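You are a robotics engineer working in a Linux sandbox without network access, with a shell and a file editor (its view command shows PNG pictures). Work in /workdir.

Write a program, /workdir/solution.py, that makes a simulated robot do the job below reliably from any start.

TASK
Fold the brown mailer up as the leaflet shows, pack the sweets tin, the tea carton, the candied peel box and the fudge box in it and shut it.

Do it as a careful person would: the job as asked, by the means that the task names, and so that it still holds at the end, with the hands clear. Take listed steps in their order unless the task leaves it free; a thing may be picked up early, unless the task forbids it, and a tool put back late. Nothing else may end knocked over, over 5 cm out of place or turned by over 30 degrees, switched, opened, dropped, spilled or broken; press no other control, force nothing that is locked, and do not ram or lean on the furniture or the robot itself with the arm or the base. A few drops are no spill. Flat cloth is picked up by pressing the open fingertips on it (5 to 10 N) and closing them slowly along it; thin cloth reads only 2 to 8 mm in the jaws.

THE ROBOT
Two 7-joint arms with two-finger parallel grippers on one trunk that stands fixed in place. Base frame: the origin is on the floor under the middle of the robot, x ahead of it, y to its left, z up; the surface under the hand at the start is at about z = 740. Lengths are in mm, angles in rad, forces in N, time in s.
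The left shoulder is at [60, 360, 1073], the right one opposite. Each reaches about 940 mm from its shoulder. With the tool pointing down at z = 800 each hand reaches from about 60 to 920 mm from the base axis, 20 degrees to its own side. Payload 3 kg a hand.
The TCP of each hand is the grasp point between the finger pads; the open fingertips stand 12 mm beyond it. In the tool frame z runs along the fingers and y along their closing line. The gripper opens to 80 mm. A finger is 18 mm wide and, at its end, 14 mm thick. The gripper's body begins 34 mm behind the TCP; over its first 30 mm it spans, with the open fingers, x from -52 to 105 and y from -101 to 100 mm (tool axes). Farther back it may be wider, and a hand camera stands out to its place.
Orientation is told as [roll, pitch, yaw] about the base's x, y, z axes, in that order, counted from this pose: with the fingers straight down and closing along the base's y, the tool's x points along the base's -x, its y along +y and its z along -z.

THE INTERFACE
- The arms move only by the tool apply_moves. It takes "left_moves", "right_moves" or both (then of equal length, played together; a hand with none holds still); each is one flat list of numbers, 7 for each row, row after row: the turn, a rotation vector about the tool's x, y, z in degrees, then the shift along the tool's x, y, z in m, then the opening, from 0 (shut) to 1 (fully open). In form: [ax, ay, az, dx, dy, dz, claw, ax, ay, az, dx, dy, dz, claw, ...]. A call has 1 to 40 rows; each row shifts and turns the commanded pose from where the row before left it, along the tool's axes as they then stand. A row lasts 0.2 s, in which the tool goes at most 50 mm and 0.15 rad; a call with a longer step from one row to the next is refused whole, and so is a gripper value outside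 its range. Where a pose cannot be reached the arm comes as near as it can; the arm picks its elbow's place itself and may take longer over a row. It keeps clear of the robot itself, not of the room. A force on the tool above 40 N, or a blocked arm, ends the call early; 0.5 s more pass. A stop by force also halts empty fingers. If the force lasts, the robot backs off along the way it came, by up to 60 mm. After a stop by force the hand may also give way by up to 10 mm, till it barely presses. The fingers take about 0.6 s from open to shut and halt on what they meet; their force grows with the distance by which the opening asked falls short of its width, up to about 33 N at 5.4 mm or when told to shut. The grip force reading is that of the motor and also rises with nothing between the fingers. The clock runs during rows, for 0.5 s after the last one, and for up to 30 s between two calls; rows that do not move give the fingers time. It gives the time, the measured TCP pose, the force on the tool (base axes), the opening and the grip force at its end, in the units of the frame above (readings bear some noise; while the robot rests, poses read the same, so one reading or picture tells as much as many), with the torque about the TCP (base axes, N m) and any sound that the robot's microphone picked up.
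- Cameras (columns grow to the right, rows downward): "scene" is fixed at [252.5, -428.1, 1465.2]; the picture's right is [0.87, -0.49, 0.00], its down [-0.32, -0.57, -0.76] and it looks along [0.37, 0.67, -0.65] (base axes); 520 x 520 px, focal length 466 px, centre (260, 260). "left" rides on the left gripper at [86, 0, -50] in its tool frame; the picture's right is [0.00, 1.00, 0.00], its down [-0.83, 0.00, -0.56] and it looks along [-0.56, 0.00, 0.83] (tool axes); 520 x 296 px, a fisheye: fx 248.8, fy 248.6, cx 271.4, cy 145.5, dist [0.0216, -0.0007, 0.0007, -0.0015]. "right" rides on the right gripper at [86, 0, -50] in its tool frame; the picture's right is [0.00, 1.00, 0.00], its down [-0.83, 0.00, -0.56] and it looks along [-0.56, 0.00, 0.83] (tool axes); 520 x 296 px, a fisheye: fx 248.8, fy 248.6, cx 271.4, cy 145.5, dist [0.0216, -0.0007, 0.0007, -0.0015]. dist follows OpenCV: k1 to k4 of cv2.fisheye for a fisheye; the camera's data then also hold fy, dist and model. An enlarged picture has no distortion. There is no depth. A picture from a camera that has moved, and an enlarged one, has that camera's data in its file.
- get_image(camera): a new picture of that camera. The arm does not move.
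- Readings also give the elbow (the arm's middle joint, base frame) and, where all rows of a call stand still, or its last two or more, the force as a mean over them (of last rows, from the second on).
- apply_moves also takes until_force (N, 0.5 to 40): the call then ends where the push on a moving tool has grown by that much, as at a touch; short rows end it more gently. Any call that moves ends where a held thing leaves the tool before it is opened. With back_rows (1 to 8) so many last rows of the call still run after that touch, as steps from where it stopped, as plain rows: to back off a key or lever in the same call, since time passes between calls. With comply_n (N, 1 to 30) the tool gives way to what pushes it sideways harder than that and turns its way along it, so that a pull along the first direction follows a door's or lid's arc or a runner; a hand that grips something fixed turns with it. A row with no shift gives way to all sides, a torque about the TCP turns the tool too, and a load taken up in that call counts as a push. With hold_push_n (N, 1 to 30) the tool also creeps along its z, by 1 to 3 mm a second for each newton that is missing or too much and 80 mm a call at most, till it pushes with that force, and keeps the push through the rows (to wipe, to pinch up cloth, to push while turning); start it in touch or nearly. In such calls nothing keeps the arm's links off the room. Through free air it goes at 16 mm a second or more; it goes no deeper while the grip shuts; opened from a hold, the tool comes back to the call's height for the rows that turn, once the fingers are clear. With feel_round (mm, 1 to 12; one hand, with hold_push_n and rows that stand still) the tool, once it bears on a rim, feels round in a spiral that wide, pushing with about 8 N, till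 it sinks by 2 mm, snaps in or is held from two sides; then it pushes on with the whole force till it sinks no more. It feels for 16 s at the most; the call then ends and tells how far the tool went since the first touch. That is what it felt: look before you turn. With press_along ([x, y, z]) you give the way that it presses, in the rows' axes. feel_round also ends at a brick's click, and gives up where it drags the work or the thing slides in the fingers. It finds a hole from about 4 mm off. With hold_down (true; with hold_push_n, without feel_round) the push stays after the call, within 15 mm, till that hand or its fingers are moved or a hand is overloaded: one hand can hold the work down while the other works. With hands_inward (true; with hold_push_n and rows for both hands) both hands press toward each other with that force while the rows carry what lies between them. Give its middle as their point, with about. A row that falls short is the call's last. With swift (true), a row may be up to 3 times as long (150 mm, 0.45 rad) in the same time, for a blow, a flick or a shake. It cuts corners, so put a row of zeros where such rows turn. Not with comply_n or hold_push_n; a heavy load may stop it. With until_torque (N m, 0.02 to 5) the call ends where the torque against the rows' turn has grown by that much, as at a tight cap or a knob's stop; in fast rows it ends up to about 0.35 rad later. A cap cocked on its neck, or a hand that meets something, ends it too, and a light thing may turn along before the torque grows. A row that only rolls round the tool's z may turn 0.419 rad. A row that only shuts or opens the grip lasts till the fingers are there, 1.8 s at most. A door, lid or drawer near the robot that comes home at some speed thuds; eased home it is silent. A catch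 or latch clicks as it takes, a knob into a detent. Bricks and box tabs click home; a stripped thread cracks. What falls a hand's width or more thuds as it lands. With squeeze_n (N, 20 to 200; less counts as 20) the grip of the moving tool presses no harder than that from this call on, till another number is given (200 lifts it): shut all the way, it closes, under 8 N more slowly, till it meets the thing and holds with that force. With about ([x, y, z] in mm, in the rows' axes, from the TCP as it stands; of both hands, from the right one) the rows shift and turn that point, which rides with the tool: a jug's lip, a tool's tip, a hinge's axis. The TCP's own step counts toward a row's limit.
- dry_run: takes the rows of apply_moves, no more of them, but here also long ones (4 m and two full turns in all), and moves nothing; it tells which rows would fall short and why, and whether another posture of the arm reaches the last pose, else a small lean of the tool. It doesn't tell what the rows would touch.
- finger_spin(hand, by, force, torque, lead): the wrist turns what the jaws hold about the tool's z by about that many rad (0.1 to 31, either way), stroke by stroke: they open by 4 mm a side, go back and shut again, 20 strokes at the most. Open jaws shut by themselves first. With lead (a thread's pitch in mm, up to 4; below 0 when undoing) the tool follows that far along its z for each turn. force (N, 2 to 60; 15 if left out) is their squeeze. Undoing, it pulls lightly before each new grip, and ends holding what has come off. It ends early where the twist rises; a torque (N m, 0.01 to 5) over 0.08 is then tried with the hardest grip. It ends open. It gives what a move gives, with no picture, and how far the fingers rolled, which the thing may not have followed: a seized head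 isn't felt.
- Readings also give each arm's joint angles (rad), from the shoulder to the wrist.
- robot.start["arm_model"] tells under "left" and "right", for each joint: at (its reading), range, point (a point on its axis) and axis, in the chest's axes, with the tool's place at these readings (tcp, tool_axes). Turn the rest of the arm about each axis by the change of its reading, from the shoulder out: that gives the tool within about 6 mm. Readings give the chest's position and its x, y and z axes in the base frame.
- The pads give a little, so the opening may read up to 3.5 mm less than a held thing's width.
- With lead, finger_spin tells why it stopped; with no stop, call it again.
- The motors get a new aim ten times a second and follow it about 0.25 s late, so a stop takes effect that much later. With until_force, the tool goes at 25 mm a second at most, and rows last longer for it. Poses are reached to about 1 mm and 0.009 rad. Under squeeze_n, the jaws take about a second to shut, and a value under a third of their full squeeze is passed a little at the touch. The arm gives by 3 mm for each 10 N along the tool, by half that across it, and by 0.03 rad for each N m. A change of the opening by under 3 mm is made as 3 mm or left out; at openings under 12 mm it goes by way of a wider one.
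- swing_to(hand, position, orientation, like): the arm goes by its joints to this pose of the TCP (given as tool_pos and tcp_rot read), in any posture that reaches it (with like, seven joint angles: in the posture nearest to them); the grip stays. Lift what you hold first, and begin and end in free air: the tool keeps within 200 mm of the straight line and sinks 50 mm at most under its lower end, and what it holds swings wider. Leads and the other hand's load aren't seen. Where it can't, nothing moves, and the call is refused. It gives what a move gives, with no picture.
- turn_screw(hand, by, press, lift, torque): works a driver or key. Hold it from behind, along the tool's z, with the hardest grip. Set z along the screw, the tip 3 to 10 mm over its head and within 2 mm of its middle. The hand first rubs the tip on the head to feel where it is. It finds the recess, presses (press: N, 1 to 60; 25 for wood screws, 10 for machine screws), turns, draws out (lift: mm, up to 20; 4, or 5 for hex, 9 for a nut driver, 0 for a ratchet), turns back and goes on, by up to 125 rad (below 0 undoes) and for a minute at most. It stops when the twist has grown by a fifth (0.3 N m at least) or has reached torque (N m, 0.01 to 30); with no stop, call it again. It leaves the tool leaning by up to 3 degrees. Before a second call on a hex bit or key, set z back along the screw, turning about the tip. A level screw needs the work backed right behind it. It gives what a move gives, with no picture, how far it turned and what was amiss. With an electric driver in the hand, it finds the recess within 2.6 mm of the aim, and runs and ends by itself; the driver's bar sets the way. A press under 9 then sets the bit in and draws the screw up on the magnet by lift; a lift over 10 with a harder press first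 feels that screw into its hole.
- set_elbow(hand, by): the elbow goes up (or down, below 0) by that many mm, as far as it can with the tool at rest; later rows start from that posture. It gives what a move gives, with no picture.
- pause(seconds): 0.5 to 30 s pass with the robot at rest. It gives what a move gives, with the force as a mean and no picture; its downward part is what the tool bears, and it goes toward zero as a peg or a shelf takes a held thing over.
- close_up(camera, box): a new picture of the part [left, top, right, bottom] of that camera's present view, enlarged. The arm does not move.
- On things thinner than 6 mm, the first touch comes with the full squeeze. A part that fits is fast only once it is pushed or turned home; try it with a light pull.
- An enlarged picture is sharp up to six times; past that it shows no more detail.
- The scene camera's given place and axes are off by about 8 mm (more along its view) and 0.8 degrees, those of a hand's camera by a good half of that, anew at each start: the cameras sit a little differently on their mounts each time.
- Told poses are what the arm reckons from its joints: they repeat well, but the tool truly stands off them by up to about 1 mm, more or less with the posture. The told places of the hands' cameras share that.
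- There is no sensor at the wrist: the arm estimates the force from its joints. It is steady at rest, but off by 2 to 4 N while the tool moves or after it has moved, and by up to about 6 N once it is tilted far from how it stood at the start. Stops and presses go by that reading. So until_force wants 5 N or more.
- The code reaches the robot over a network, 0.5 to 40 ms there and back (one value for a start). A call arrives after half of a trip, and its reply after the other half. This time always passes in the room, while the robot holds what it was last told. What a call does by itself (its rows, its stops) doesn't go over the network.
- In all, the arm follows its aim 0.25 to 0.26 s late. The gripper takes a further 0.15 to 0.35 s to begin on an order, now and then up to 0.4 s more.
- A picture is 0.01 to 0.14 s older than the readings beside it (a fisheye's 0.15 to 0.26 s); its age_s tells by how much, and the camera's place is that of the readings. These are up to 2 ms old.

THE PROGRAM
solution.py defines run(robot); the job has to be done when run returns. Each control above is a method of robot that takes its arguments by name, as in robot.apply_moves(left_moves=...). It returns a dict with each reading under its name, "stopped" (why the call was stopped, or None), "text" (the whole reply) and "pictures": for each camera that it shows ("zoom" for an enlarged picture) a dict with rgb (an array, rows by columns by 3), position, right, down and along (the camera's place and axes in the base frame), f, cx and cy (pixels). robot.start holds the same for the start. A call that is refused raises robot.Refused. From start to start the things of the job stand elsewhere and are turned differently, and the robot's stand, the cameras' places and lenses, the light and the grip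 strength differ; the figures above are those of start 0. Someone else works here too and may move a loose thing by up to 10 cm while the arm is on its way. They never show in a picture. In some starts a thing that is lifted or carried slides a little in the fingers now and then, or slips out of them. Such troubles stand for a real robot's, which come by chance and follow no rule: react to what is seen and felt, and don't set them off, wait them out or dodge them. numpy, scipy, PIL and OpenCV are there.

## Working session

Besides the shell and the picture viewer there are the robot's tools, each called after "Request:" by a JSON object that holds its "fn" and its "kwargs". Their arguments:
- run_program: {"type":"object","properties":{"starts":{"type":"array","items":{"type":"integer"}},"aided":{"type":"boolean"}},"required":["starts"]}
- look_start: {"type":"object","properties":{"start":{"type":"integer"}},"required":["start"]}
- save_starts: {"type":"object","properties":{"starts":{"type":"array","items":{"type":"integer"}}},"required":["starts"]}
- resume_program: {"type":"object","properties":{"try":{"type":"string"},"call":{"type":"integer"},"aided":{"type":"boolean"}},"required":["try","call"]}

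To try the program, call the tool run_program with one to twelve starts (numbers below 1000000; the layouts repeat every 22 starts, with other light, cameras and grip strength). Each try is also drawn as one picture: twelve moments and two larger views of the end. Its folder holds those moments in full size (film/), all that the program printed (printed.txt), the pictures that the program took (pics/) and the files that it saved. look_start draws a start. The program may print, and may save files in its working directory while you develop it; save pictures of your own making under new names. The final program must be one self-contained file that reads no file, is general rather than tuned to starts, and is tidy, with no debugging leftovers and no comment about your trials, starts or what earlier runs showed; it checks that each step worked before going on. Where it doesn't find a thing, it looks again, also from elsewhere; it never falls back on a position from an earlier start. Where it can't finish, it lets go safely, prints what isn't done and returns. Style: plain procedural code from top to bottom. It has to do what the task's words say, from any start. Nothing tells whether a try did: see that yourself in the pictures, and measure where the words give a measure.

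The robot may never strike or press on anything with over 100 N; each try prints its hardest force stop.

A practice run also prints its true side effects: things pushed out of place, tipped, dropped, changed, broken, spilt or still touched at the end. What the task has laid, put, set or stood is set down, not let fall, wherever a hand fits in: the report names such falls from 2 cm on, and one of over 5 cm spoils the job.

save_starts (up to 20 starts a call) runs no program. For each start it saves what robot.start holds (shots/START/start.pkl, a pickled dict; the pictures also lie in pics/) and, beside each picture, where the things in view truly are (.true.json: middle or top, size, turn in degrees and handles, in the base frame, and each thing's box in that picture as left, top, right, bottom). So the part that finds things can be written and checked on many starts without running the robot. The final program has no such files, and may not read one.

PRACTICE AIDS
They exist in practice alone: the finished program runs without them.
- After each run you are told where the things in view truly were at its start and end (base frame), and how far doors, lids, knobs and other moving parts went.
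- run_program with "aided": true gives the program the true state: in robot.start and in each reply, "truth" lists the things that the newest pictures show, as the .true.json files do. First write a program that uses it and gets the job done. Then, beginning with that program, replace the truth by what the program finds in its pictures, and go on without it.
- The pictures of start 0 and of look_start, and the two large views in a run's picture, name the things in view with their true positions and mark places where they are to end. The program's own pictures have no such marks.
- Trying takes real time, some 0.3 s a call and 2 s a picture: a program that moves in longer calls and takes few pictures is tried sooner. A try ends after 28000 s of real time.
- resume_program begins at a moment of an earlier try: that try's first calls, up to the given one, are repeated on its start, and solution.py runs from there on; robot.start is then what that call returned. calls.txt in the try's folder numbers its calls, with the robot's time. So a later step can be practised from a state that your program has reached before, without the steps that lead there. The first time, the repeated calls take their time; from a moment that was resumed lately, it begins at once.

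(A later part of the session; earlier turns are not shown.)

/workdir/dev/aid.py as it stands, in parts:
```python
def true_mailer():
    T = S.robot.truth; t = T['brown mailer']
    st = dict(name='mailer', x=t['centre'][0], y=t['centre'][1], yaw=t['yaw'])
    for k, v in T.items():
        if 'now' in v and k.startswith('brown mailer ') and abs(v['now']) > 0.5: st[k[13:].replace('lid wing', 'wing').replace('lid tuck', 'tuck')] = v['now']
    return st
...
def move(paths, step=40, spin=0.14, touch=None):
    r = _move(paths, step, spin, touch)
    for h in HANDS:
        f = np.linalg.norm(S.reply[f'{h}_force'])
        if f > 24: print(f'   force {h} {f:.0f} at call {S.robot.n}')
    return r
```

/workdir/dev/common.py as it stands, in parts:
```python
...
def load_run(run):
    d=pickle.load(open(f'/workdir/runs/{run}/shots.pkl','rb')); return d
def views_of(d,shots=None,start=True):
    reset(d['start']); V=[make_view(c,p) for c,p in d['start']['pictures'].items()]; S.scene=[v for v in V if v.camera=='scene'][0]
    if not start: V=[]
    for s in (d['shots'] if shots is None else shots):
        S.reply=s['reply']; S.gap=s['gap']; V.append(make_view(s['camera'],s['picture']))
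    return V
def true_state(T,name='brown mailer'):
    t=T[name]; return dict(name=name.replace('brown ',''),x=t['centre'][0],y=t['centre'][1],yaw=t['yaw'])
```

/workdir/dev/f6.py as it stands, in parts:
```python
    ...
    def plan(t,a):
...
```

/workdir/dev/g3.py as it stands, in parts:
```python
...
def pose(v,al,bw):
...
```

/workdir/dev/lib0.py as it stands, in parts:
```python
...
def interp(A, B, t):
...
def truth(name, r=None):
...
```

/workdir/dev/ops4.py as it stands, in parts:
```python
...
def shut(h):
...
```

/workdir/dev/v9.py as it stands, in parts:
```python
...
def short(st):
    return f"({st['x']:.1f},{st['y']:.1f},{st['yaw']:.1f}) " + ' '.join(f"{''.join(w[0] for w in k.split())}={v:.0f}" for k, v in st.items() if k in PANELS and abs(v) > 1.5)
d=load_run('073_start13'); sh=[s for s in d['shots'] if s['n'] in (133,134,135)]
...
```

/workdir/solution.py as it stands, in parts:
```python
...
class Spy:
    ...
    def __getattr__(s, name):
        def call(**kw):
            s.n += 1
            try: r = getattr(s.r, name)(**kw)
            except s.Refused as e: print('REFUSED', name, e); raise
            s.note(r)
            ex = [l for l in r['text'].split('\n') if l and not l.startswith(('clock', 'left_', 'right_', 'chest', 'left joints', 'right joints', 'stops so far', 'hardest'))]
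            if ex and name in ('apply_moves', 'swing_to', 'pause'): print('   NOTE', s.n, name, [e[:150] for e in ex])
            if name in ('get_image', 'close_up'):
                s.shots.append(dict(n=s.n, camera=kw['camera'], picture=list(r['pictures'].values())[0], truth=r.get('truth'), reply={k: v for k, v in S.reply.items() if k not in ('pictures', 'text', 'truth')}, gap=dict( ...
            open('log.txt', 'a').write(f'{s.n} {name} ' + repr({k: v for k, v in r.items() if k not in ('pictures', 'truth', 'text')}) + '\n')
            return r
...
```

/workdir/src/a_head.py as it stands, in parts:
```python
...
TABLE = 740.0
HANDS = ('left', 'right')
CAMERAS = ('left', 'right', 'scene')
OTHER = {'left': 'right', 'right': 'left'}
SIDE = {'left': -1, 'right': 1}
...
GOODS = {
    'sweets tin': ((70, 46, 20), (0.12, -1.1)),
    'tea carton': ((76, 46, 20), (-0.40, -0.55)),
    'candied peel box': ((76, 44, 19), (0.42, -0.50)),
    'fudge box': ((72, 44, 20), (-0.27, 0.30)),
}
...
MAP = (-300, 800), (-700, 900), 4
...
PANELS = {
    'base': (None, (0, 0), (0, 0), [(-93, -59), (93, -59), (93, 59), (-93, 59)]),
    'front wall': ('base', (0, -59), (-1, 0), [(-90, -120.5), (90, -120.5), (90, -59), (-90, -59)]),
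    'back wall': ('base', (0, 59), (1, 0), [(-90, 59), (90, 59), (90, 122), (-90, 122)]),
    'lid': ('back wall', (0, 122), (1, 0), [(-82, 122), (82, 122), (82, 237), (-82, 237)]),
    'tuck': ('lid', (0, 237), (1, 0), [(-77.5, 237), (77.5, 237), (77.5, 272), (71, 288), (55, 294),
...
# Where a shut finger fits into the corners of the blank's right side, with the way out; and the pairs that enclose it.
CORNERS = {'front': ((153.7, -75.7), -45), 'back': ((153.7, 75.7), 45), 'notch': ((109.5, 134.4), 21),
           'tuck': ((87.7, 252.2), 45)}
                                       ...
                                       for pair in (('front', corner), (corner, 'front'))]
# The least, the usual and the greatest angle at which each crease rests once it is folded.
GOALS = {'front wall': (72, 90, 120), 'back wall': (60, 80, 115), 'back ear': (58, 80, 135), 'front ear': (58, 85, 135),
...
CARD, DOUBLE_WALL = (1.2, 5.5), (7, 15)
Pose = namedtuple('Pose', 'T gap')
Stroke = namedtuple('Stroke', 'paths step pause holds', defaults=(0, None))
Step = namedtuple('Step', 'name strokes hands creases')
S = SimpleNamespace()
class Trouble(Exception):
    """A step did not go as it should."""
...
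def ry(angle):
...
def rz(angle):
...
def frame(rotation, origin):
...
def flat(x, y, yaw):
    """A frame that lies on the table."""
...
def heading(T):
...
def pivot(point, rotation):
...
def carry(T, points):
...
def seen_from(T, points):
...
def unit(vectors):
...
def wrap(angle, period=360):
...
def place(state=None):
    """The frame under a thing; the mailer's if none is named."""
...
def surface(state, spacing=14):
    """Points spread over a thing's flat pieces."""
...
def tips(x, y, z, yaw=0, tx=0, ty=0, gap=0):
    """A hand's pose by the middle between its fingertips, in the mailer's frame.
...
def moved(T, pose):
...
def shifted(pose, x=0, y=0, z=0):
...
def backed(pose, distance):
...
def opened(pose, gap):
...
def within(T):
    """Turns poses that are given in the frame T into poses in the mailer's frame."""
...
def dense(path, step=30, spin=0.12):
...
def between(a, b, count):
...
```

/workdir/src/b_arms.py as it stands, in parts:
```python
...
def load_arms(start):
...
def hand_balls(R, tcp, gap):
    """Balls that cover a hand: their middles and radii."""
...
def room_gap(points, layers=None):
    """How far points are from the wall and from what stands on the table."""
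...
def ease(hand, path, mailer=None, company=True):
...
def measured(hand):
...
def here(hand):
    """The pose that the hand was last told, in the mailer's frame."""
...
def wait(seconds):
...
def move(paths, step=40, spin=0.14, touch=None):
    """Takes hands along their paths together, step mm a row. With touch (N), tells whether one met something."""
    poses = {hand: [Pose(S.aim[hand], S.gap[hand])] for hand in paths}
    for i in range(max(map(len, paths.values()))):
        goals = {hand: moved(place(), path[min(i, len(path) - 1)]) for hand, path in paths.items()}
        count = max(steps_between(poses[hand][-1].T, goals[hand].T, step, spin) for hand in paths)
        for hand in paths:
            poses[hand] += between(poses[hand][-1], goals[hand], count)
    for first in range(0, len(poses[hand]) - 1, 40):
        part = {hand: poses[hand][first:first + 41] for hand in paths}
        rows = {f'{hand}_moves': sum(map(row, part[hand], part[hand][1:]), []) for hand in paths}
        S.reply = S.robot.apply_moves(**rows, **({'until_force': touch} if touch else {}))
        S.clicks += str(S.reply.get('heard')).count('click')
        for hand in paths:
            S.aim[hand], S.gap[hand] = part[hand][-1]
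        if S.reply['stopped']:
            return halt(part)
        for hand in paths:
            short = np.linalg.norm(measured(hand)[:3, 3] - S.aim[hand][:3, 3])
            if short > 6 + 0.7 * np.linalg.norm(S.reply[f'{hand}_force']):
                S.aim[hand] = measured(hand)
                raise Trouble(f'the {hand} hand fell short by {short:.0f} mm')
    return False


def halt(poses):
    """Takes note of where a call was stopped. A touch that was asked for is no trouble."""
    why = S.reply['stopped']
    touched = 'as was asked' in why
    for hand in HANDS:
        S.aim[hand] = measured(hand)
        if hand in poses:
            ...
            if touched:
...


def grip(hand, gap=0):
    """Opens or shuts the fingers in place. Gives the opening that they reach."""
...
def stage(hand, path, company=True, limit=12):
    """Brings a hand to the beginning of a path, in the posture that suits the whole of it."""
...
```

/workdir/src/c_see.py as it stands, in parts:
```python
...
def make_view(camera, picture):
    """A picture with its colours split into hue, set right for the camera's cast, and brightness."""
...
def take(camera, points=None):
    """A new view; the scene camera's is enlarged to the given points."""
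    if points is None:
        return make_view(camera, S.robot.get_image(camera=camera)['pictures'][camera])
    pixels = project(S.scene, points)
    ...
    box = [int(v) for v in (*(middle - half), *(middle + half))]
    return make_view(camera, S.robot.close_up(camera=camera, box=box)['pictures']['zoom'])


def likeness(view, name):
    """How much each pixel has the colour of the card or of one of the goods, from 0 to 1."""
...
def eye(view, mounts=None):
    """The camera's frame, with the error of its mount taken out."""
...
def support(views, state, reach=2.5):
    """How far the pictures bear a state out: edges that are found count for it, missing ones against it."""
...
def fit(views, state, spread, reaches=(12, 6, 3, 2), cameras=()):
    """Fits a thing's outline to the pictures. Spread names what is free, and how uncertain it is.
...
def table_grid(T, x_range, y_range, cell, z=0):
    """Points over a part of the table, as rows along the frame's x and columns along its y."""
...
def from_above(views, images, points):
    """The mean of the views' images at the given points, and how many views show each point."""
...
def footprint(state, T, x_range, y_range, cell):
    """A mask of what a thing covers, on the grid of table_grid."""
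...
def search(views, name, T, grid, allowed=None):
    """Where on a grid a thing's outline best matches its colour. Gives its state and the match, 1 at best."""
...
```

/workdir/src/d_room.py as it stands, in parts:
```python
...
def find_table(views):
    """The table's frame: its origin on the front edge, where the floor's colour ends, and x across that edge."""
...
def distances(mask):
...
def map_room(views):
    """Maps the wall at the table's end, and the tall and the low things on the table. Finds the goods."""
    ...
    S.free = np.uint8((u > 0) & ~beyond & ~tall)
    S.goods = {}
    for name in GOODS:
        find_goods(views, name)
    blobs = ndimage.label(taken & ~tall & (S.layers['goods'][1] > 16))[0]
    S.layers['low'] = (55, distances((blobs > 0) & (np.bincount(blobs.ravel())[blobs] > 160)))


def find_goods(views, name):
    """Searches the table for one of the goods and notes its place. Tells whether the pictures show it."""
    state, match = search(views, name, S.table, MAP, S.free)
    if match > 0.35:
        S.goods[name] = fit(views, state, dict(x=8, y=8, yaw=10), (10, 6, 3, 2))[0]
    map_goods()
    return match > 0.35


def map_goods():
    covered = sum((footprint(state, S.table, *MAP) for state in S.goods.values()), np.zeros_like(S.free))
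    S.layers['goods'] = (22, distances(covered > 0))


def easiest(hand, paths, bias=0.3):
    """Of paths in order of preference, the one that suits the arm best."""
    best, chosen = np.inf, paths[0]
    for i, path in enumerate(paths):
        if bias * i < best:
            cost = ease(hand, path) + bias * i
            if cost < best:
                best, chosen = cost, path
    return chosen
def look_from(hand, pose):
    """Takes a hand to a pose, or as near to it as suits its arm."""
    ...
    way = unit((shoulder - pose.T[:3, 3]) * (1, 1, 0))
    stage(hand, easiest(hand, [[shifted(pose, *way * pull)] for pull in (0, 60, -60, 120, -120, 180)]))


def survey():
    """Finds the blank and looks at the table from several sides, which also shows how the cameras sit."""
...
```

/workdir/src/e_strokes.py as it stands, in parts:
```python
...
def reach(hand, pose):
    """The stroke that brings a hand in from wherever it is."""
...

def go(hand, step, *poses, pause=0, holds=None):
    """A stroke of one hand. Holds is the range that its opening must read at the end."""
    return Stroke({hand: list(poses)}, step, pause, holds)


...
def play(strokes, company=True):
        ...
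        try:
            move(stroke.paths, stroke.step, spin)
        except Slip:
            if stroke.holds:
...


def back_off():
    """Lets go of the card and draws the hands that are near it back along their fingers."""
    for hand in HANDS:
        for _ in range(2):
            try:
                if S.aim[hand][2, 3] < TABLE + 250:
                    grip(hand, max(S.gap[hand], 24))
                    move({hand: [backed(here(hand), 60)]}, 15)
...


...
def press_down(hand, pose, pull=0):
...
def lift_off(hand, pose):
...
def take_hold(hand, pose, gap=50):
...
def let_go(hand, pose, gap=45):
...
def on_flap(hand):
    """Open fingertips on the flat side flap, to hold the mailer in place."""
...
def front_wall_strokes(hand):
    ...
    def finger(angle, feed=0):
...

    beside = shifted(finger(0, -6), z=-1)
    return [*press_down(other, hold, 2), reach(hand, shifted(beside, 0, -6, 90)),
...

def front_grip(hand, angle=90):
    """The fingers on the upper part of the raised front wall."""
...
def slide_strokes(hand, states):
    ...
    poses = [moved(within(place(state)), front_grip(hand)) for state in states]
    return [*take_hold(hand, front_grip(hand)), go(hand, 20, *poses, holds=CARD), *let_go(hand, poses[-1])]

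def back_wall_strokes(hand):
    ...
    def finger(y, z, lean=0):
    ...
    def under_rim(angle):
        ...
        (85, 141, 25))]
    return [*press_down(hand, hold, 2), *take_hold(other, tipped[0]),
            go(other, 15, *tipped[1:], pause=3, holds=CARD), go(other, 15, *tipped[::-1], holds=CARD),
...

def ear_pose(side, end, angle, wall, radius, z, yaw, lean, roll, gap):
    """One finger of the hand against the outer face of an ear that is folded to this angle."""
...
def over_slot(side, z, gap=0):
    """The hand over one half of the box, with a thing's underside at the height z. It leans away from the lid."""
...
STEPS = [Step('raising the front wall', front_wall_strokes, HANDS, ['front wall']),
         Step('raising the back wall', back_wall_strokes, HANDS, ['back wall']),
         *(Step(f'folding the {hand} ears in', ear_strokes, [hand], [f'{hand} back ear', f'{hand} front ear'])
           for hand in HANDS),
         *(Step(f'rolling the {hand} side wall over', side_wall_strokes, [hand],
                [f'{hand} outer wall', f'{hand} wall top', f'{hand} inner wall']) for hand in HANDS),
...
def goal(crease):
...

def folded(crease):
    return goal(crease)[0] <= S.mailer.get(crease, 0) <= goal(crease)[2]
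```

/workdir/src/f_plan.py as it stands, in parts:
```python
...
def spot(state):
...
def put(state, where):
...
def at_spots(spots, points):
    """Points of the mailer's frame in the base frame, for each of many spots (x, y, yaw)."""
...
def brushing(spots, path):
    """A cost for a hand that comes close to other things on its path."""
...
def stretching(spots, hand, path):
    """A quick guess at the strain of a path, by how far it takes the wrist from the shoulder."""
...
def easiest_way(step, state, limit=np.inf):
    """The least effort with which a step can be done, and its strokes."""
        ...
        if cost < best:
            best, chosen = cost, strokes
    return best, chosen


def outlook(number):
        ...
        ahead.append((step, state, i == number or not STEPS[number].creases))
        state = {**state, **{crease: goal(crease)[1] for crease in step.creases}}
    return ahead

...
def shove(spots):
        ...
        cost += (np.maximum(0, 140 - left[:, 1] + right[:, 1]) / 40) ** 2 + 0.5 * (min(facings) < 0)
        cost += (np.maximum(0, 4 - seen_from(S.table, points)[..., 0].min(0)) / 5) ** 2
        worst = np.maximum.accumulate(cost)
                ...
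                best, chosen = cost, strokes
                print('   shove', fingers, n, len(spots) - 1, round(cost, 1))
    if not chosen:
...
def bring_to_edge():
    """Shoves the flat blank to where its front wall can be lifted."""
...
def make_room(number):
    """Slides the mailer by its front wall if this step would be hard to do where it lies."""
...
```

```bash
cd /workdir; python3 - <<'E'
def sub(p, old, new, cnt=1):
    s=open(p).read(); assert old in s, (p, old[:60]); open(p,'w').write(s.replace(old,new)); 
p='src/a_head.py'
s=open(p).read()
old=s[s.index("CORNERS = {"):s.index("# The least, the usual")]
sub(p,old,'''CORNERS = {'front': ((153.7, -75.7), -45), 'back': ((153.7, 75.7), 45), 'tuck': ((87.7, 252.2), 45)}
CORNER_PAIRS = [('front', 'back'), ('back', 'front'), ('front', 'tuck'), ('tuck', 'front')]
''')
sub(p,"'paths step pause holds', defaults=(0, None))","'paths step pause holds touch', defaults=(0, None, None))")

p='src/b_arms.py'
sub(p,"    for first in range(0, len(poses[hand]) - 1, 40):\n","    S.working = hand\n    for first in range(0, len(poses[hand]) - 1, 40):\n")

p='src/e_strokes.py'
sub(p,'''def go(hand, step, *poses, pause=0, holds=None):
    """A stroke of one hand. Holds is the range that its opening must read at the end."""
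    return Stroke({hand: list(poses)}, step, pause, holds)''','''def go(hand, step, *poses, pause=0, holds=None, touch=None):
    """A stroke of one hand. Holds is the range that its opening must read at the end; touch ends it at that force."""
    return Stroke({hand: list(poses)}, step, pause, holds, touch)''')
sub(p,"            move(stroke.paths, stroke.step, spin)\n","            move(stroke.paths, stroke.step, spin, stroke.touch)\n")
sub(p,'''    for hand in HANDS:
        for _ in range(2):
            try:
                if S.aim''','''    for hand in (S.working, OTHER[S.working]):
        for _ in range(2):
            try:
                if S.aim''')
s=open(p).read()
old=s[s.index("    beside = shifted(finger(0, -6), z=-1)"):s.index("def front_grip")]
sub(p,old,'''    now = S.mailer.get('front wall', 0)
    if now < 25:
        beside = shifted(finger(0, -6), z=-1)
        start = [reach(hand, shifted(beside, 0, -6, 90)), go(hand, 25, shifted(beside, 0, -4, 17)), go(hand, 4, beside),
                 go(hand, 2, finger(0, 2), finger(6, 4), finger(15, 4)), go(hand, 4, finger(25, 4), finger(35, 4))]
    else:
        start = [reach(hand, shifted(finger(now), 0, -25, 80)), go(hand, 25, shifted(finger(now), 0, -15))]
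    rising = [finger(angle, np.interp(angle, (45, 85), (4, 0))) for angle in range(45, 146, 10) if angle > now]
    return [*press_down(other, hold, 2), *start, go(hand, 8, *rising, finger(148)),
            go(hand, 1.5, finger(160), finger(170), touch=15, pause=4),
            go(hand, 15, *map(finger, range(150, 69, -20))), *lift_off(hand, finger(70)), *lift_off(other, hold)]


''')
sub(p,'''    return [*take_hold(hand, front_grip(hand)), go(hand, 20, *poses, holds=CARD), *let_go(hand, poses[-1])]''',
'''    return [*take_hold(hand, front_grip(hand)), go(hand, 20, *poses, holds=CARD), *let_go(hand, poses[-1])]''')
s=open(p).read()
old=s[s.index("    return [*press_down(hand, hold, 2), *take_hold(other, tipped[0]),"):s.index("def ear_pose")]
sub(p,old,'''    now = S.mailer.get('back wall', 0)
    if now < 12:
        start = [*press_down(hand, hold, 2), *take_hold(other, tipped[0]),
                 go(other, 15, *tipped[1:], pause=3, holds=CARD), go(other, 15, *tipped[::-1], holds=CARD),
                 *let_go(other, tipped[0]), *press_down(other, on_flap(other)),
                 go(hand, 15, shifted(hold, z=3), shifted(hold, side * 5, -17, 50), shifted(hold, side * 5, -17, 110))]
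        first = finger(302, 4)
    else:
        start, first = press_down(other, on_flap(other)), shifted(under_rim(now), 0, 20, -12)
    rising = [under_rim(angle) for angle in (5, 10, 15, 20, 25, 30, 37, 45, 55, 65) if angle > now or now < 12]
    return [*start, reach(hand, shifted(first, 0, -8, 100)), go(hand, 35, shifted(first, z=76), first),
            go(hand, 12, *rising, under_rim(75)), go(hand, 22, *behind[1:-1]), go(hand, 5, behind[-1], pause=4),
            go(hand, 30, *behind[-3::-1]), *lift_off(hand, behind[0]), *lift_off(other, on_flap(other))]


''')
sub(p,'''def folded(crease):''','''def after(step, state):
    """The state in which a step should leave the mailer. A side wall holds its ears and their walls square."""
    state = {**state, **{crease: goal(crease)[1] for crease in step.creases}}
    for hand in HANDS:
        if f'{hand} outer wall' in step.creases:
            state.update({f'{hand} back ear': 90, f'{hand} front ear': 90, 'front wall': 89, 'back wall': 89})
    return state


def folded(crease):''')

p='src/f_plan.py'
sub(p,"        state = {**state, **{crease: goal(crease)[1] for crease in step.creases}}\n","        state = after(step, state)\n")
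sub(p,"np.maximum(0, 4 - seen_from(S.table, points)","np.maximum(0, -6 - seen_from(S.table, points)")

p='src/d_room.py'
s=open(p).read()
old=s[s.index("    S.goods = {}\n"):s.index("def map_goods")]
sub(p,old,'''    S.goods = {}
    for name in GOODS:
        find_goods(views, name)
    blobs = ndimage.label(taken & ~tall & (S.layers['goods'][1] > 16))[0]
    S.layers['low'] = (55, distances((blobs > 0) & (np.bincount(blobs.ravel())[blobs] > 160)))


def map_uncovered(views):
    """Adds the coloured things to the map that lay under the blank or that it has drawn along."""
    points = table_grid(S.table, *MAP)
    tint, shown = from_above(views, [(np.abs(view.hue).max(2) > 0.6) for view in views], points)
    near = distances(footprint(S.mailer, S.table, *MAP) > 0) < 120
    taken = ndimage.binary_opening((tint > 0.9) & near & (S.free > 0) & (S.layers['goods'][1] > 40), np.ones((3, 3)))
    S.layers['low'] = (55, np.minimum(S.layers['low'][1], distances(taken)))


def find_goods(views, name, radius=None, least=0.4):
    """Searches for one of the goods, if need be only round its last place. Tells whether the pictures show it."""
    allowed = S.free
    if radius:
        allowed = allowed * (np.linalg.norm(table_grid(S.table, *MAP) - place(S.goods[name])[:3, 3], axis=2) < radius)
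    state, match = search(views, name, S.table, MAP, allowed)
    if match > least:
        S.goods[name] = fit(views, state, dict(x=8, y=8, yaw=10), (10, 6, 3, 2))[0]
    map_goods()
    return match > least


''')
sub(p,'''    stage(hand, easiest(hand, [[shifted(pose, *way * pull)] for pull in (0, 60, -60, 120, -120, 180)]))
''','''    paths = [[shifted(pose, *way * pull + (0, 0, rise))]
             for pull, rise in ((0, 0), (0, 50), (60, 0), (-60, 30), (120, 30), (-120, 60), (180, 60))]
    try:
        stage(hand, easiest(hand, paths, 0.5))
    except Trouble as trouble:
        print(f'While going to look: {trouble}.')
''')
E
cat > src/g_look.py <<'E'

# ---------------------------------------------------------------- looking at the mailer

def lookout(hand):
    """A pose beside the mailer from which the hand's camera sees all of it."""
    side, yaw = SIDE[hand], S.mailer['yaw']
    if S.mailer.get('back wall', 0) < 30:
        middle, height, lean = 40, 220, 6
    else:
        middle, height, lean = (-50, 230, 26) if S.mailer.get(f'{hand} outer wall', 0) > 60 else (-40, 260, 12)
    x, y, _ = carry(place(), (0, middle, 0))
    askew = wrap(yaw + 90 - 0.4 * np.degrees(np.arctan2(y, x)))
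    view = flat(x, y, yaw - askew + np.clip(askew, -25, 25))
    return moved(within(view), tips(side * 220, 0, height, side * 90, 0, side * lean, 80))


def look_at_mailer():
    """Draws the hands aside, the one that is farther in last, and takes pictures."""
    for hand in sorted(HANDS, key=lambda hand: -SIDE[hand] * here(hand).T[0, 3]):
        look_from(hand, lookout(hand))
    wait(0.5)
    return [take('left'), take('right'), take('scene', surface(S.mailer))]


def scan(views, state, crease):
    """The state with one crease at the angle that the pictures bear out best."""
    angles = np.append(np.arange(-48 if 'ear' in crease else 0, 141, 4), state.get(crease, 0))
    scores = [support(views, {**state, crease: angle}, 4) for angle in angles]
    return {**state, crease: angles[np.argmax(scores + 5 * np.exp(-((angles - angles[-1]) / 15) ** 2))]}


def refine(views, state, creases):
    """Fits the mailer's place, the given creases with those that hang on them, and then all that is raised."""
    state = fit(views, state, dict(x=15, y=15, yaw=5), (16, 9, 5))[0]
    for name, (parent, *_) in PANELS.items():
        if name in creases or (parent in creases and 'ear' in name):
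            state = scan(views, state, name)
    raised = {name: 5 for name, (parent, *_) in PANELS.items() if state.get(name) or state.get(parent, 0) > 30}
    return fit(views, state, dict(x=5, y=5, yaw=2, **raised), (7, 4, 2.5, 2))


def locate(views, guesses, creases=()):
    """Finds the mailer in the pictures, near one of the guesses or else where it has been pushed to."""
    def best(fits):
        return max(fits, key=lambda found: support(views, found[0]))

    found = best(refine(views, guess, creases) for guess in guesses)
    if found[2] < 0.5:
        shifts = product(guesses, range(-100, 101, 50), range(-100, 101, 50), (-16, 0, 16))
        rough = best(fit(views, put(guess, spot(guess) + shift), dict(x=25, y=25, yaw=9), (30, 16, 8))
                     for guess, *shift in shifts)[0]
        found = best([found, refine(views, rough, [name for name in PANELS if rough.get(name) or name in creases])])
    S.mailer = found[0]
    return found[2]


def inspect(step=None):
    """Finds anew where the mailer and the goods lie and, after a step, how its creases stand."""
    guesses = [after(step, S.mailer), S.mailer] if step else [S.mailer]
    S.mailer = guesses[0]
    views = look_at_mailer()
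    if locate(views, guesses, step.creases if step else ()) < 0.3:
        views += look_round()
        if locate(views, guesses, step.creases if step else ()) < 0.25:
            raise Trouble('the mailer is not to be made out')
    if not folded('back wall'):
        for name in S.goods:
            find_goods(views, name, 110, 0.55)
        map_uncovered(views)

E
python3 - <<'E'
def sub(p, old, new, cnt=1):
    s=open(p).read(); assert old in s, (p, old[:60]); open(p,'w').write(s.replace(old,new)); 
p='/workdir/src/d_room.py'
s=open(p).read()
old=s[s.index("def survey():"):]
sub(p,old,'''def look_round():
    """Looks at the mailer and the table round it from high in front and from the sides."""
    middle = carry(place(), (0, 55, 0))
    ahead = within(flat(*middle[:2], np.degrees(np.arctan2(middle[1], middle[0])) * 0.8 - 96))
    views = []
    for where in (lambda side: tips(side * 170, -170, 340, 0, -19, gap=80),
                  lambda side: tips(side * 190, -30, 230, side * 90, gap=80)):
        for hand in sorted(HANDS, key=lambda hand: np.linalg.norm(S.aim[hand][:2, 3] - middle[:2])):
            look_from(hand, moved(ahead, where(SIDE[hand])))
        wait(0.5)
        views += [take(hand) for hand in HANDS]
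    return views + [take('scene', surface(S.mailer))]


def survey():
    """Finds the blank and maps the table. The blank's known outline also shows how the cameras sit."""
    views = [make_view(camera, picture) for camera, picture in S.robot.start['pictures'].items()]
    S.scene = next(view for view in views if view.camera == 'scene')
    for _ in range(3):
        S.mailer = search(views, 'mailer', flat(0, 0, 0), ((100, 1050), (-750, 750), 6))[0]
        S.mailer = fit(views, S.mailer, dict(x=30, y=30, yaw=10), (30, 20, 12, 6, 3), CAMERAS)[0]
        views += look_round()
        S.mailer, _, share = fit(views, S.mailer, dict(x=10, y=10, yaw=3), (8, 5, 3, 2, 2), CAMERAS)
        if share > 0.55:
            S.table = find_table(views)
            return map_room(views)
        views, S.mounts = views[-5:], {camera: np.zeros(6) for camera in CAMERAS}
    raise Trouble('the blank is not to be seen')

''')
sub(p,"        find_goods(views, name)\n","        find_goods(views, name, least=0.35)\n")
E
cat > src/h_pack.py <<'E'

# ---------------------------------------------------------------- packing

def grasp(item, yaw, z=0, gap=0, lean=16):
    """The hand at one of the goods, or so far above. At yaw 0 and 180 it holds it by its width."""
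    return moved(within(place(item)) @ frame(rz(90 + yaw), (0, 0, z)), tips(0, 0, 10, 0, lean, 0, gap))


def clearance(path):
    """A cost for a hand that comes close to other things or to the mailer on its path."""
    path = dense(path, 40, 0.3)
    middles, radii = zip(*(hand_balls(pose.T[:3, :3], pose.T[:3, 3], pose.gap) for pose in path))
    card = cKDTree(seen_from(place(), surface(S.mailer))).query(np.array(middles))[0]
    return brushing(spot(S.mailer), path) + (np.maximum(0, radii + 22 - card).max() / 8) ** 2


def carrying(item):
    """The easiest way to take one of the goods low over the table to the box: its cost, hand, yaw and path."""
    gap, options = GOODS[item['name']][0][1] + 22, []
    for yaw in (0, 180):
        down, up = [grasp(item, yaw, z, gap) for z in (90, 0)], grasp(item, yaw, 36, gap)
        ways = []
        for (x, y), swerve in product(((-190, -15), (190, -15), (0, -170)), (0, 70, 140)):
            entry = tips(x, y, 46, 0, 16, 0, gap)
            middle = between(up, entry, 2)[0]
            way = [up, shifted(middle, *swerve * unit((middle.T[:3, 3] - (0, 60, 0)) * (1, 1, 0))), entry]
            length = sum(np.linalg.norm((a.T - b.T)[:3, 3]) for a, b in zip(way, way[1:]))
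            ways.append((clearance(down + way) + length / 400, way))
        cost, way = min(ways, key=lambda option: option[0])
        onward = [over_slot(side, 85, gap) for side in (1, -1)]
        options += [(cost + ease(hand, down + way + onward), hand, yaw, way) for hand in HANDS]
    return min(options, key=lambda option: option[0])


def setting_aside(item, target, yaw, lean):
    """Poses to straddle one of the goods, and to carry it to the target. By its length, one finger goes first."""
    length, width, _ = GOODS[item['name']][0]
    at = within(place(item)) @ frame(rz(90 + yaw), (0, 0, 0))

    def pad(x, z, roll):
        tilt = frame(np.eye(3), (length / 2 + x - 40, 0, z)) @ pivot((40, 0, 10), ry(roll))
        return moved(at @ tilt, tips(0, 0, 10, 0, lean, 0, 80))

    if yaw % 180:
        down = [pad(7, 90, 13), pad(7, 0, 13), pad(-2, 0, 13), pad(-0.5, 0, 0), grasp(item, yaw, 0, 80, lean)]
    else:
        down = [grasp(item, yaw, z, width + 22, lean) for z in (90, 0)]
    return down, [grasp(state, yaw, z, 0, lean) for state, z in ((item, 30), (target, 30), (target, 1))]


def fetching(item):
    """The easiest way to bring one of the goods to where it can be taken for the box: cost, hand, yaw, lean, target."""
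    spots = spot(item) + np.mgrid[-280:281:35, -280:281:35, -60:61:30].reshape(3, -1).T
    middles = at_spots(spots, [(0, 0, 0)])[:, 0]
    room = np.minimum(room_gap(middles), cKDTree(surface(S.mailer)[:, :2]).query(middles[:, :2])[0] - 50)
    room = np.minimum(room, seen_from(S.table, middles)[:, 0])
    paths = [[tips(0, 0, 10, yaw, 16, 0, 68)] for yaw in (90, -90)]
    rough = np.linalg.norm((spots - spot(item)) / (200, 200, 120), axis=1) + (np.maximum(0, 75 - room) / 8) ** 2
    rough += np.min([brushing(spots, path) + stretching(spots, hand, path) for path in paths for hand in HANDS], 0)
    targets = []
    for _ in range(8):
        i = np.argmin(rough)
        targets.append((rough[i] + carrying(put(item, spots[i]))[0], put(item, spots[i])))
        rough[np.linalg.norm((spots - spots[i]) / (60, 60, 40), axis=1) < 1] = np.inf
        if targets[-1][0] < 2.5:
            break
    later, target = min(targets, key=lambda option: option[0])
    best = (np.inf,)
    for lean, yaw in product((16, 30, 42), (0, 180, 90, -90)):
        path = sum(setting_aside(item, target, yaw, lean), [])
        cost = later + clearance(path) + lean / 30 + 0.5 * bool(yaw % 180)
        for hand in HANDS:
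            if cost < best[0]:
                best = min(best, (cost + ease(hand, path), hand, yaw, lean, target), key=lambda option: option[0])
    return best


def without(name, plan):
    """Plans for one of the goods, with only the others as things to keep clear of."""
    item = S.goods.pop(name)
    map_goods()
    result = plan(item)
    S.goods[name] = item
    map_goods()
    return result


def sight(hand, name, hover):
    """Looks at one of the goods from close above. Gives it as it lies now, if that is near where it was."""
    before = S.goods[name]
    stage(hand, hover)
    wait(0.5)
    if not find_goods([take(hand)], name, 130):
        del S.goods[name]
        raise Trouble('it is not where it was')
    item = S.goods[name]
    item['yaw'] = before['yaw'] + wrap(item['yaw'] - before['yaw'], 180)
    if np.linalg.norm((spot(item) - spot(before)) / (20, 20, 12)) > 1:
        raise Trouble('it does not lie as it did')
    return item


def pick_up(hand, down, size):
    if move({hand: [opened(down[0], down[0].gap), backed(down[1], 25)]}, 25, touch=9) or move({hand: down[1:]}, 5, 0.05, 9):
        raise Trouble('a finger has met something')
    if abs(grip(hand) + 1.5 - size) > 4:
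        raise Trouble('the fingers have missed it')
    S.holding = hand


def set_down(hand, path):
    """Lowers what the hand holds along a path until it rests, lets go and rises."""
    move({hand: path}, 2, touch=6)
    grip(hand, min(80, S.reply[f'{hand}_opening'] + 6.5))
    S.holding = None
    move({hand: [backed(here(hand), 85)]}, 25)


def bring_nearer(name, hand, yaw, lean, target):
    down, onward = setting_aside(S.goods[name], target, yaw, lean)
    down, onward = setting_aside(sight(hand, name, down + onward), target, yaw, lean)
    pick_up(hand, down, GOODS[name][0][0 if yaw % 180 else 1])
    move({hand: [*onward[:2], shifted(onward[2], z=6)]}, 25)
    S.goods[name] = target
    set_down(hand, onward[2:])


def held_offset(hand, name, view):
    """How far along its length what the hand holds sits off the middle of the fingers."""
    level = measured(hand) @ np.linalg.inv(tips(0, 0, 10, 0, 16).T)
    state = dict(name=name, x=level[0, 3], y=level[1, 3], z=level[2, 3] - TABLE, yaw=heading(level) + 90)
    found, _, share = fit([view], state, dict(x=10, y=10, z=2), (25, 14, 8, 4, 2))
    return (place(found)[:3, 3] - level[:3, 3]) @ level[:3, 1] if share > 0.4 else 0


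def put_in(name, hand, yaw, way):
    """Takes one of the goods to the box and sets it down in the half that is less full."""
    width = GOODS[name][0][1]
    side = min(S.piles, key=S.piles.get)
    down = [grasp(S.goods[name], yaw, z, width + 22) for z in (90, 0)]
    item = sight(hand, name, down + way + [over_slot(side, 85, width)])
    pick_up(hand, [grasp(item, yaw, z, width + 22) for z in (90, 0)], width)
    move({hand: [grasp(item, yaw, 36), *(opened(pose, 0) for pose in way[1:])]}, 35)
    entry = way[-1].T[:3, 3] * (1, 1, 0)
    for _ in range(3):
        wait(0.5)
        views = [take(camera) for camera in HANDS]
        locate(views, [S.mailer])
        offset = held_offset(hand, name, views[HANDS.index(hand)])
        if abs(S.reply[f'{hand}_opening'] + 1.5 - width) > 4 or abs(offset) > 22:
            raise Trouble('it has slipped in the fingers')
        high, near, low = (shifted(over_slot(side, z), y=-offset) for z in (85, S.piles[side] + 13, S.piles[side] + 1))
        outside = tips(*entry[:2] * 0.8, 92, 0, 16)
        move({hand: [outside, high]}, 35)
        if not move({hand: [near]}, 5, touch=7) or here(hand).T[2, 3] < 66:
            set_down(hand, [low])
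            S.piles[side] += 20
            del S.goods[name]
            return move({hand: [opened(outside, S.gap[hand])]}, 35)
        move({hand: [high, outside, opened(way[-1], 0)]}, 30)
    raise Trouble('it does not go into the box')


def in_box(name, views):
    """Tells whether the pictures show the colour of one of the goods inside the box."""
    inside = table_grid(place(), (-64, 65), (-36, 45), 4, 30)
    return max(from_above([view], [likeness(view, name) > 0.6], inside)[0].mean() for view in views) > 0.06


def look_for(name):
    """Looks for one of the goods in the box and all over the table, from more places until it is found."""
    views = look_at_mailer()
    locate(views, [S.mailer])
    if in_box(name, views):
        S.piles[min(S.piles, key=S.piles.get)] += 20
        return S.packed.append(name)
    for x, y in ((-330, 0), (330, 0), (-330, 230), (330, 230), (0, -150)):
        hand = 'right' if x > 0 else 'left'
        look_from(hand, tips(x, y - 130, 300, 0, -15, gap=80))
        wait(0.5)
        views.append(take(hand))
        if find_goods(views, name):
            return


def pack():
    """Packs the goods, always the one that is easiest to take."""
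    for _ in range(20):
        left = [name for name in GOODS if name not in S.packed]
        if not left:
            return
        name = next((name for name in left if name not in S.goods), None)
        try:
            if name:
                look_for(name)
                continue
            plans = {name: without(name, carrying) for name in left}
            name = min(left, key=lambda name: plans[name][0])
            cost, hand, *way = plans[name]
            other = without(name, fetching) if cost > 4 else (np.inf,)
            hand = other[1] if other[0] + 1 < cost else hand
            look_from(OTHER[hand], lookout(OTHER[hand]))
            if other[0] + 1 < cost:
                bring_nearer(name, *other[1:])
            else:
                put_in(name, hand, *way)
                S.packed.append(name)
        except Trouble as trouble:
            print(f'While packing the {name}: {trouble}.')
            if S.holding:
                S.goods.pop(name, None)
            back_off()
    raise Trouble('not all of the goods are packed')

E
cat > src/y_main.py <<'E'

# ---------------------------------------------------------------- the job

def fold(number):
    """Does one of the leaflet's steps, and again if the pictures show that it did not take."""
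    step = STEPS[number]
    for _ in range(4):
        try:
            if number == 0 and S.mailer.get('front wall', 0) < 25:
                bring_to_edge()
            elif number and not S.packed:
                make_room(number)
            if step.creases:
                play(easiest_way(step, S.mailer)[1])
        except Trouble as trouble:
            print(f'While {step.name}: {trouble}.')
            back_off()
            if not step.creases:
                inspect()
        if not step.creases:
            return pack()
        inspect(step)
        if all(map(folded, step.creases)):
            return
    raise Trouble(f'{step.name} did not work')


def begin(robot):
    S.robot, S.reply, S.clicks, S.cast, S.layers = robot, robot.start, 0, {}, {}
    S.mounts = {camera: np.zeros(6) for camera in CAMERAS}
    S.aim = {hand: measured(hand) for hand in HANDS}
    S.gap = {hand: S.reply[f'{hand}_opening'] for hand in HANDS}
    S.working, S.holding, S.packed, S.piles = 'left', None, [], {1: 3, -1: 3}
    load_arms(robot.start)


def run(robot):
    begin(robot)
    done = 0
    try:
        survey()
        for done in range(len(STEPS)):
            fold(done)
        print('The mailer is folded, packed and shut.')
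    except (Trouble, robot.Refused) as trouble:
        back_off()
        print(f'Stopped, as {trouble}. Not done: {", ".join(step.name for step in STEPS[done:])}.')
E
python3 - <<'E'
def sub(p, old, new, cnt=1):
    s=open(p).read(); assert old in s, (p, old[:60]); open(p,'w').write(s.replace(old,new)); 
p='/workdir/src/e_strokes.py'
sub(p,'''            try:
                if S.aim[hand][2, 3] < TABLE + 250:''','''            try:
                if S.holding == hand:
                    S.holding = None
                    if S.reply[f'{hand}_opening'] > 15:
                        move({hand: [shifted(here(hand), z=20 - here(hand).T[2, 3])]}, 3, touch=6)
                        grip(hand, min(80, S.reply[f'{hand}_opening'] + 7))
                if S.aim[hand][2, 3] < TABLE + 250:''')
sub(p,'"""Lets go of the card and draws','"""Sets down or lets go of what is held, and draws')
E
cat > dev/tail0.py <<'E'


# ---- development only
import pickle, time, traceback
np.set_printoptions(precision=1, suppress=True, linewidth=200)
class Spy:
    def __init__(s, robot):
        s.r = robot; s.start = robot.start; s.Refused = robot.Refused; s.truth = {}; s.fresh = {}; s.n = 0; s.shots = []; s.states = {}; s.note(robot.start)
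    def note(s, r):
        for t in r.get('truth', []): s.truth[t['name']] = t
    def __getattr__(s, name):
        def call(**kw):
            s.n += 1
            try: r = getattr(s.r, name)(**kw)
            except s.Refused as e: s.n -= 1; print('REFUSED', name, str(e)[:120]); raise
            s.note(r)
            if r.get('stopped') and 'as was asked' not in r['stopped']: print('   STOP', s.n, name, r['stopped'][:90])
            if name in ('get_image', 'close_up'):
                for t in r.get('truth') or []: s.fresh[t['name']] = t
                s.shots.append(dict(n=s.n, camera=kw['camera'], picture=list(r['pictures'].values())[0], truth=r.get('truth'), reply={k: v for k, v in S.reply.items() if k not in ('pictures', 'text', 'truth')}, gap=dict(S.gap), mailer=dict(getattr(S, 'mailer', {})), tag=getattr(S, 'tag', ''), mounts=dict(S.mounts), goods=dict(getattr(S, 'goods', {}))))
            else: s.fresh = {}
            open('log.txt', 'a').write(f'{s.n} {name} ' + repr({k: v for k, v in r.items() if k not in ('pictures', 'truth', 'text')}) + '\n')
            return r
        return call
def short(st):
    return f"({st['x']:.1f},{st['y']:.1f},{st['yaw']:.1f}) " + ' '.join(f"{''.join(w[0] for w in k.split())}={v:.0f}" for k, v in st.items() if k in PANELS and abs(v) > 2.5)
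def off_truth():
    T = S.robot.fresh
    if 'brown mailer' not in T: return ''
    t = T['brown mailer']; d = seen_from(flat(*t['centre'][:2], t['yaw']), place()[:3, 3])
    out = f" | off {d[0]:.1f},{d[1]:.1f},{wrap(S.mailer['yaw'] - t['yaw']):.1f}" + (f" tilt {t['tilt']}" if t['tilt'] else '')
    for k, v in T.items():
        c = k[13:].replace('lid wing', 'wing').replace('tuck flap', 'tuck')
        if 'now' in v and c in PANELS and abs(v['now'] - S.mailer.get(c, 0)) > 4: out += f" {''.join(w[0] for w in c.split())}!{v['now']:.0f}"
    return out
_move, _locate, _fold, _run, _survey = move, locate, fold, run, survey
def move(paths, step=40, spin=0.14, touch=None):
    r = _move(paths, step, spin, touch)
    for h in paths:
        f = np.linalg.norm(S.reply[f'{h}_force'])
        if f > 27: print(f'   force {h} {f:.0f} at call {S.robot.n}')
    return r
def locate(views, guesses, creases=()):
    q = _locate(views, guesses, creases)
    print(f"[{S.robot.n} t={S.reply['clock']:.0f}] q{q:.2f}", short(S.mailer), f'c{S.clicks}' if S.clicks else '', off_truth()); return q
def survey():
    _survey(); print(f"[{S.robot.n}] survey", short(S.mailer), off_truth(), {k[:3]: tuple(spot(v).round().astype(int).tolist()) for k, v in S.goods.items()})
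def fold(number):
    S.tag = STEPS[number].name; print('--', number, 'at call', S.robot.n)
    S.robot.states[S.robot.n] = pickle.dumps((number, {k: v for k, v in vars(S).items() if k not in ('robot', 'reply')}))
    _fold(number)
def run(robot):
    spy = Spy(robot); t0 = time.time()
    try: globals().get('main', _run)(spy)
    except Exception: print(traceback.format_exc())
    pickle.dump(dict(start=robot.start, shots=spy.shots, truth=spy.truth, states=spy.states), open('shots.pkl', 'wb'))
    print('real', round(time.time() - t0), 'cpu', round(time.process_time()), 'clock', S.reply['clock'])
E
sed -i "s/                print('   shove', fingers, n, len(spots) - 1, round(cost, 1))/                pass/" src/f_plan.py; python3 - <<'E'
p='/workdir/src/f_plan.py'; s=open(p).read(); s=s.replace("                best, chosen = cost, strokes\n                pass\n","                best, chosen = cost, strokes\n"); open(p,'w').write(s)
E
./mk.sh tail0; cat > dev/v11.py <<'E'
exec(open('/workdir/dev/common.py').read())
def short(st):
    return f"({st['x']:.1f},{st['y']:.1f},{st['yaw']:.1f}) " + ' '.join(f"{''.join(w[0] for w in k.split())}={v:.0f}" for k, v in st.items() if k in PANELS and abs(v) > 1.5)
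for run in ('073_start13','073_start1','073_start11'):
    d=load_run(run); V=views_of(d,d['shots'][:5]); 
    S.mailer=search(V[:3],'mailer',flat(0,0,0),((100,1050),(-750,750),6))[0]
    S.mailer=fit(V[:3], S.mailer, dict(x=30, y=30, yaw=10), (30, 20, 12, 6, 3), CAMERAS)[0]
    S.mailer,_,q=fit(V,S.mailer,dict(x=10,y=10,yaw=3),(8,5,3,2,2),CAMERAS); print(run,short(S.mailer),q); mounts=S.mounts
    for i in range(5,len(d['shots']),3):
        sh=d['shots'][i:i+3]; V=views_of(d,sh,False); S.mounts=mounts; t0=time.time()
        step=STEPS[0 if 'front' in sh[0]['tag'] else 1]
        q=locate(V,[after(step,S.mailer),S.mailer],step.creases)
        t=[t for t in sh[-1]['truth'] if t['name']=='brown mailer'][0]
        print(sh[0]['n'],f'{q:.2f}',short(S.mailer),t['centre'][:2],t['yaw'],[(t['name'][13:],t['now']) for t in sh[-1]['truth'] if abs(t.get('now',0))>2],round(time.time()-t0,1))
E
python3 dev/v11.py
```

```text
073_start13 (441.8,171.2,-153.1)  0.7048054919908466
27 0.08 (321.6,68.3,-165.5) fw=56 [325.0, 205.0] -97.0 [] 17.6
46 0.06 (433.4,-19.0,-156.1) fw=24 [326.0, 203.0] -97.0 [] 17.7
64 0.05 (498.2,-138.0,-163.0) fw=56 lfe=52 [313.0, 192.0] -92.0 [] 16.3
86 0.00 (448.2,-238.0,-179.0) fw=90 lfe=52 [340.0, 195.0] -91.0 [('right front ear', -13.5)] 15.0
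99 0.65 (407.4,-243.9,-161.7) fw=90 lfe=52 bw=80 [340.0, 135.0] -107.0 [('right front ear', -13.5)] 14.3
133 0.00 (307.4,-343.9,-177.7) fw=90 lfe=52 bw=80 [337.0, 137.0] -106.0 [] 17.0
152 0.00 (207.4,-443.9,-193.7) fw=90 lfe=52 bw=80 [317.0, 109.0] -101.0 [('right front ear', -12.4), ('left front ear', -13.0)] 14.4
172 0.00 (207.4,-443.9,-193.7) fw=90 lfe=52 bw=80 [349.0, 105.0] -104.0 [('right front ear', -13.5), ('left front ear', -13.6), ('front wall', 80.6)] 11.5
073_start1 (435.5,129.7,-100.3)  0.8033315421816228
26 0.73 (413.6,113.7,-92.4) lfe=3 [412.0, 111.0] -92.0 [] 4.2
47 0.69 (466.5,94.1,-82.9) fw=62 lfe=-6 rfe=-10 [465.0, 92.0] -83.0 [('right front ear', -9.2), ('left front ear', -9.2)] 16.5
63 0.67 (501.9,87.2,-86.1) fw=63 lfe=-7 rfe=-10 [502.0, 86.0] -86.0 [('right front ear', -9.0), ('left front ear', -9.0)] 4.3
78 0.69 (533.9,81.7,-88.4) fw=61 lfe=-7 rfe=-10 lbe=4 rbe=2 [533.0, 80.0] -88.0 [('right front ear', -9.0), ('left front ear', -9.0)] 4.6
93 0.70 (565.0,88.1,-88.3) fw=61 lfe=-7 rfe=-9 lbe=4 [564.0, 86.0] -88.0 [('left front ear', -8.8), ('right front ear', -8.8)] 4.7
073_start11 (372.8,152.3,-101.1)  0.7656072644721907
28 0.75 (356.6,133.0,-91.7) fw=5 rfe=-4 [357.0, 133.0] -92.0 [] 4.5
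49 0.75 (401.1,111.5,-83.6) fw=62 lfe=-10 rfe=-9 [402.0, 112.0] -83.0 [('right front ear', -9.4)] 4.4
67 0.70 (395.1,110.0,-83.9) fw=61 lfe=-10 rfe=-9 [396.0, 110.0] -84.0 [('left front ear', -9.4), ('right front ear', -9.4)] 4.4
84 0.69 (397.2,111.5,-83.7) fw=59 lfe=-9 rfe=-9 lbe=2 [398.0, 111.0] -84.0 [('right front ear', -9.4), ('left front ear', -9.4)] 4.3
102 0.71 (398.5,111.1,-83.5) fw=59 lfe=-9 rfe=-9 lbe=2 [399.0, 111.0] -83.0 [('right front ear', -9.5), ('left front ear', -9.4)] 4.5
```

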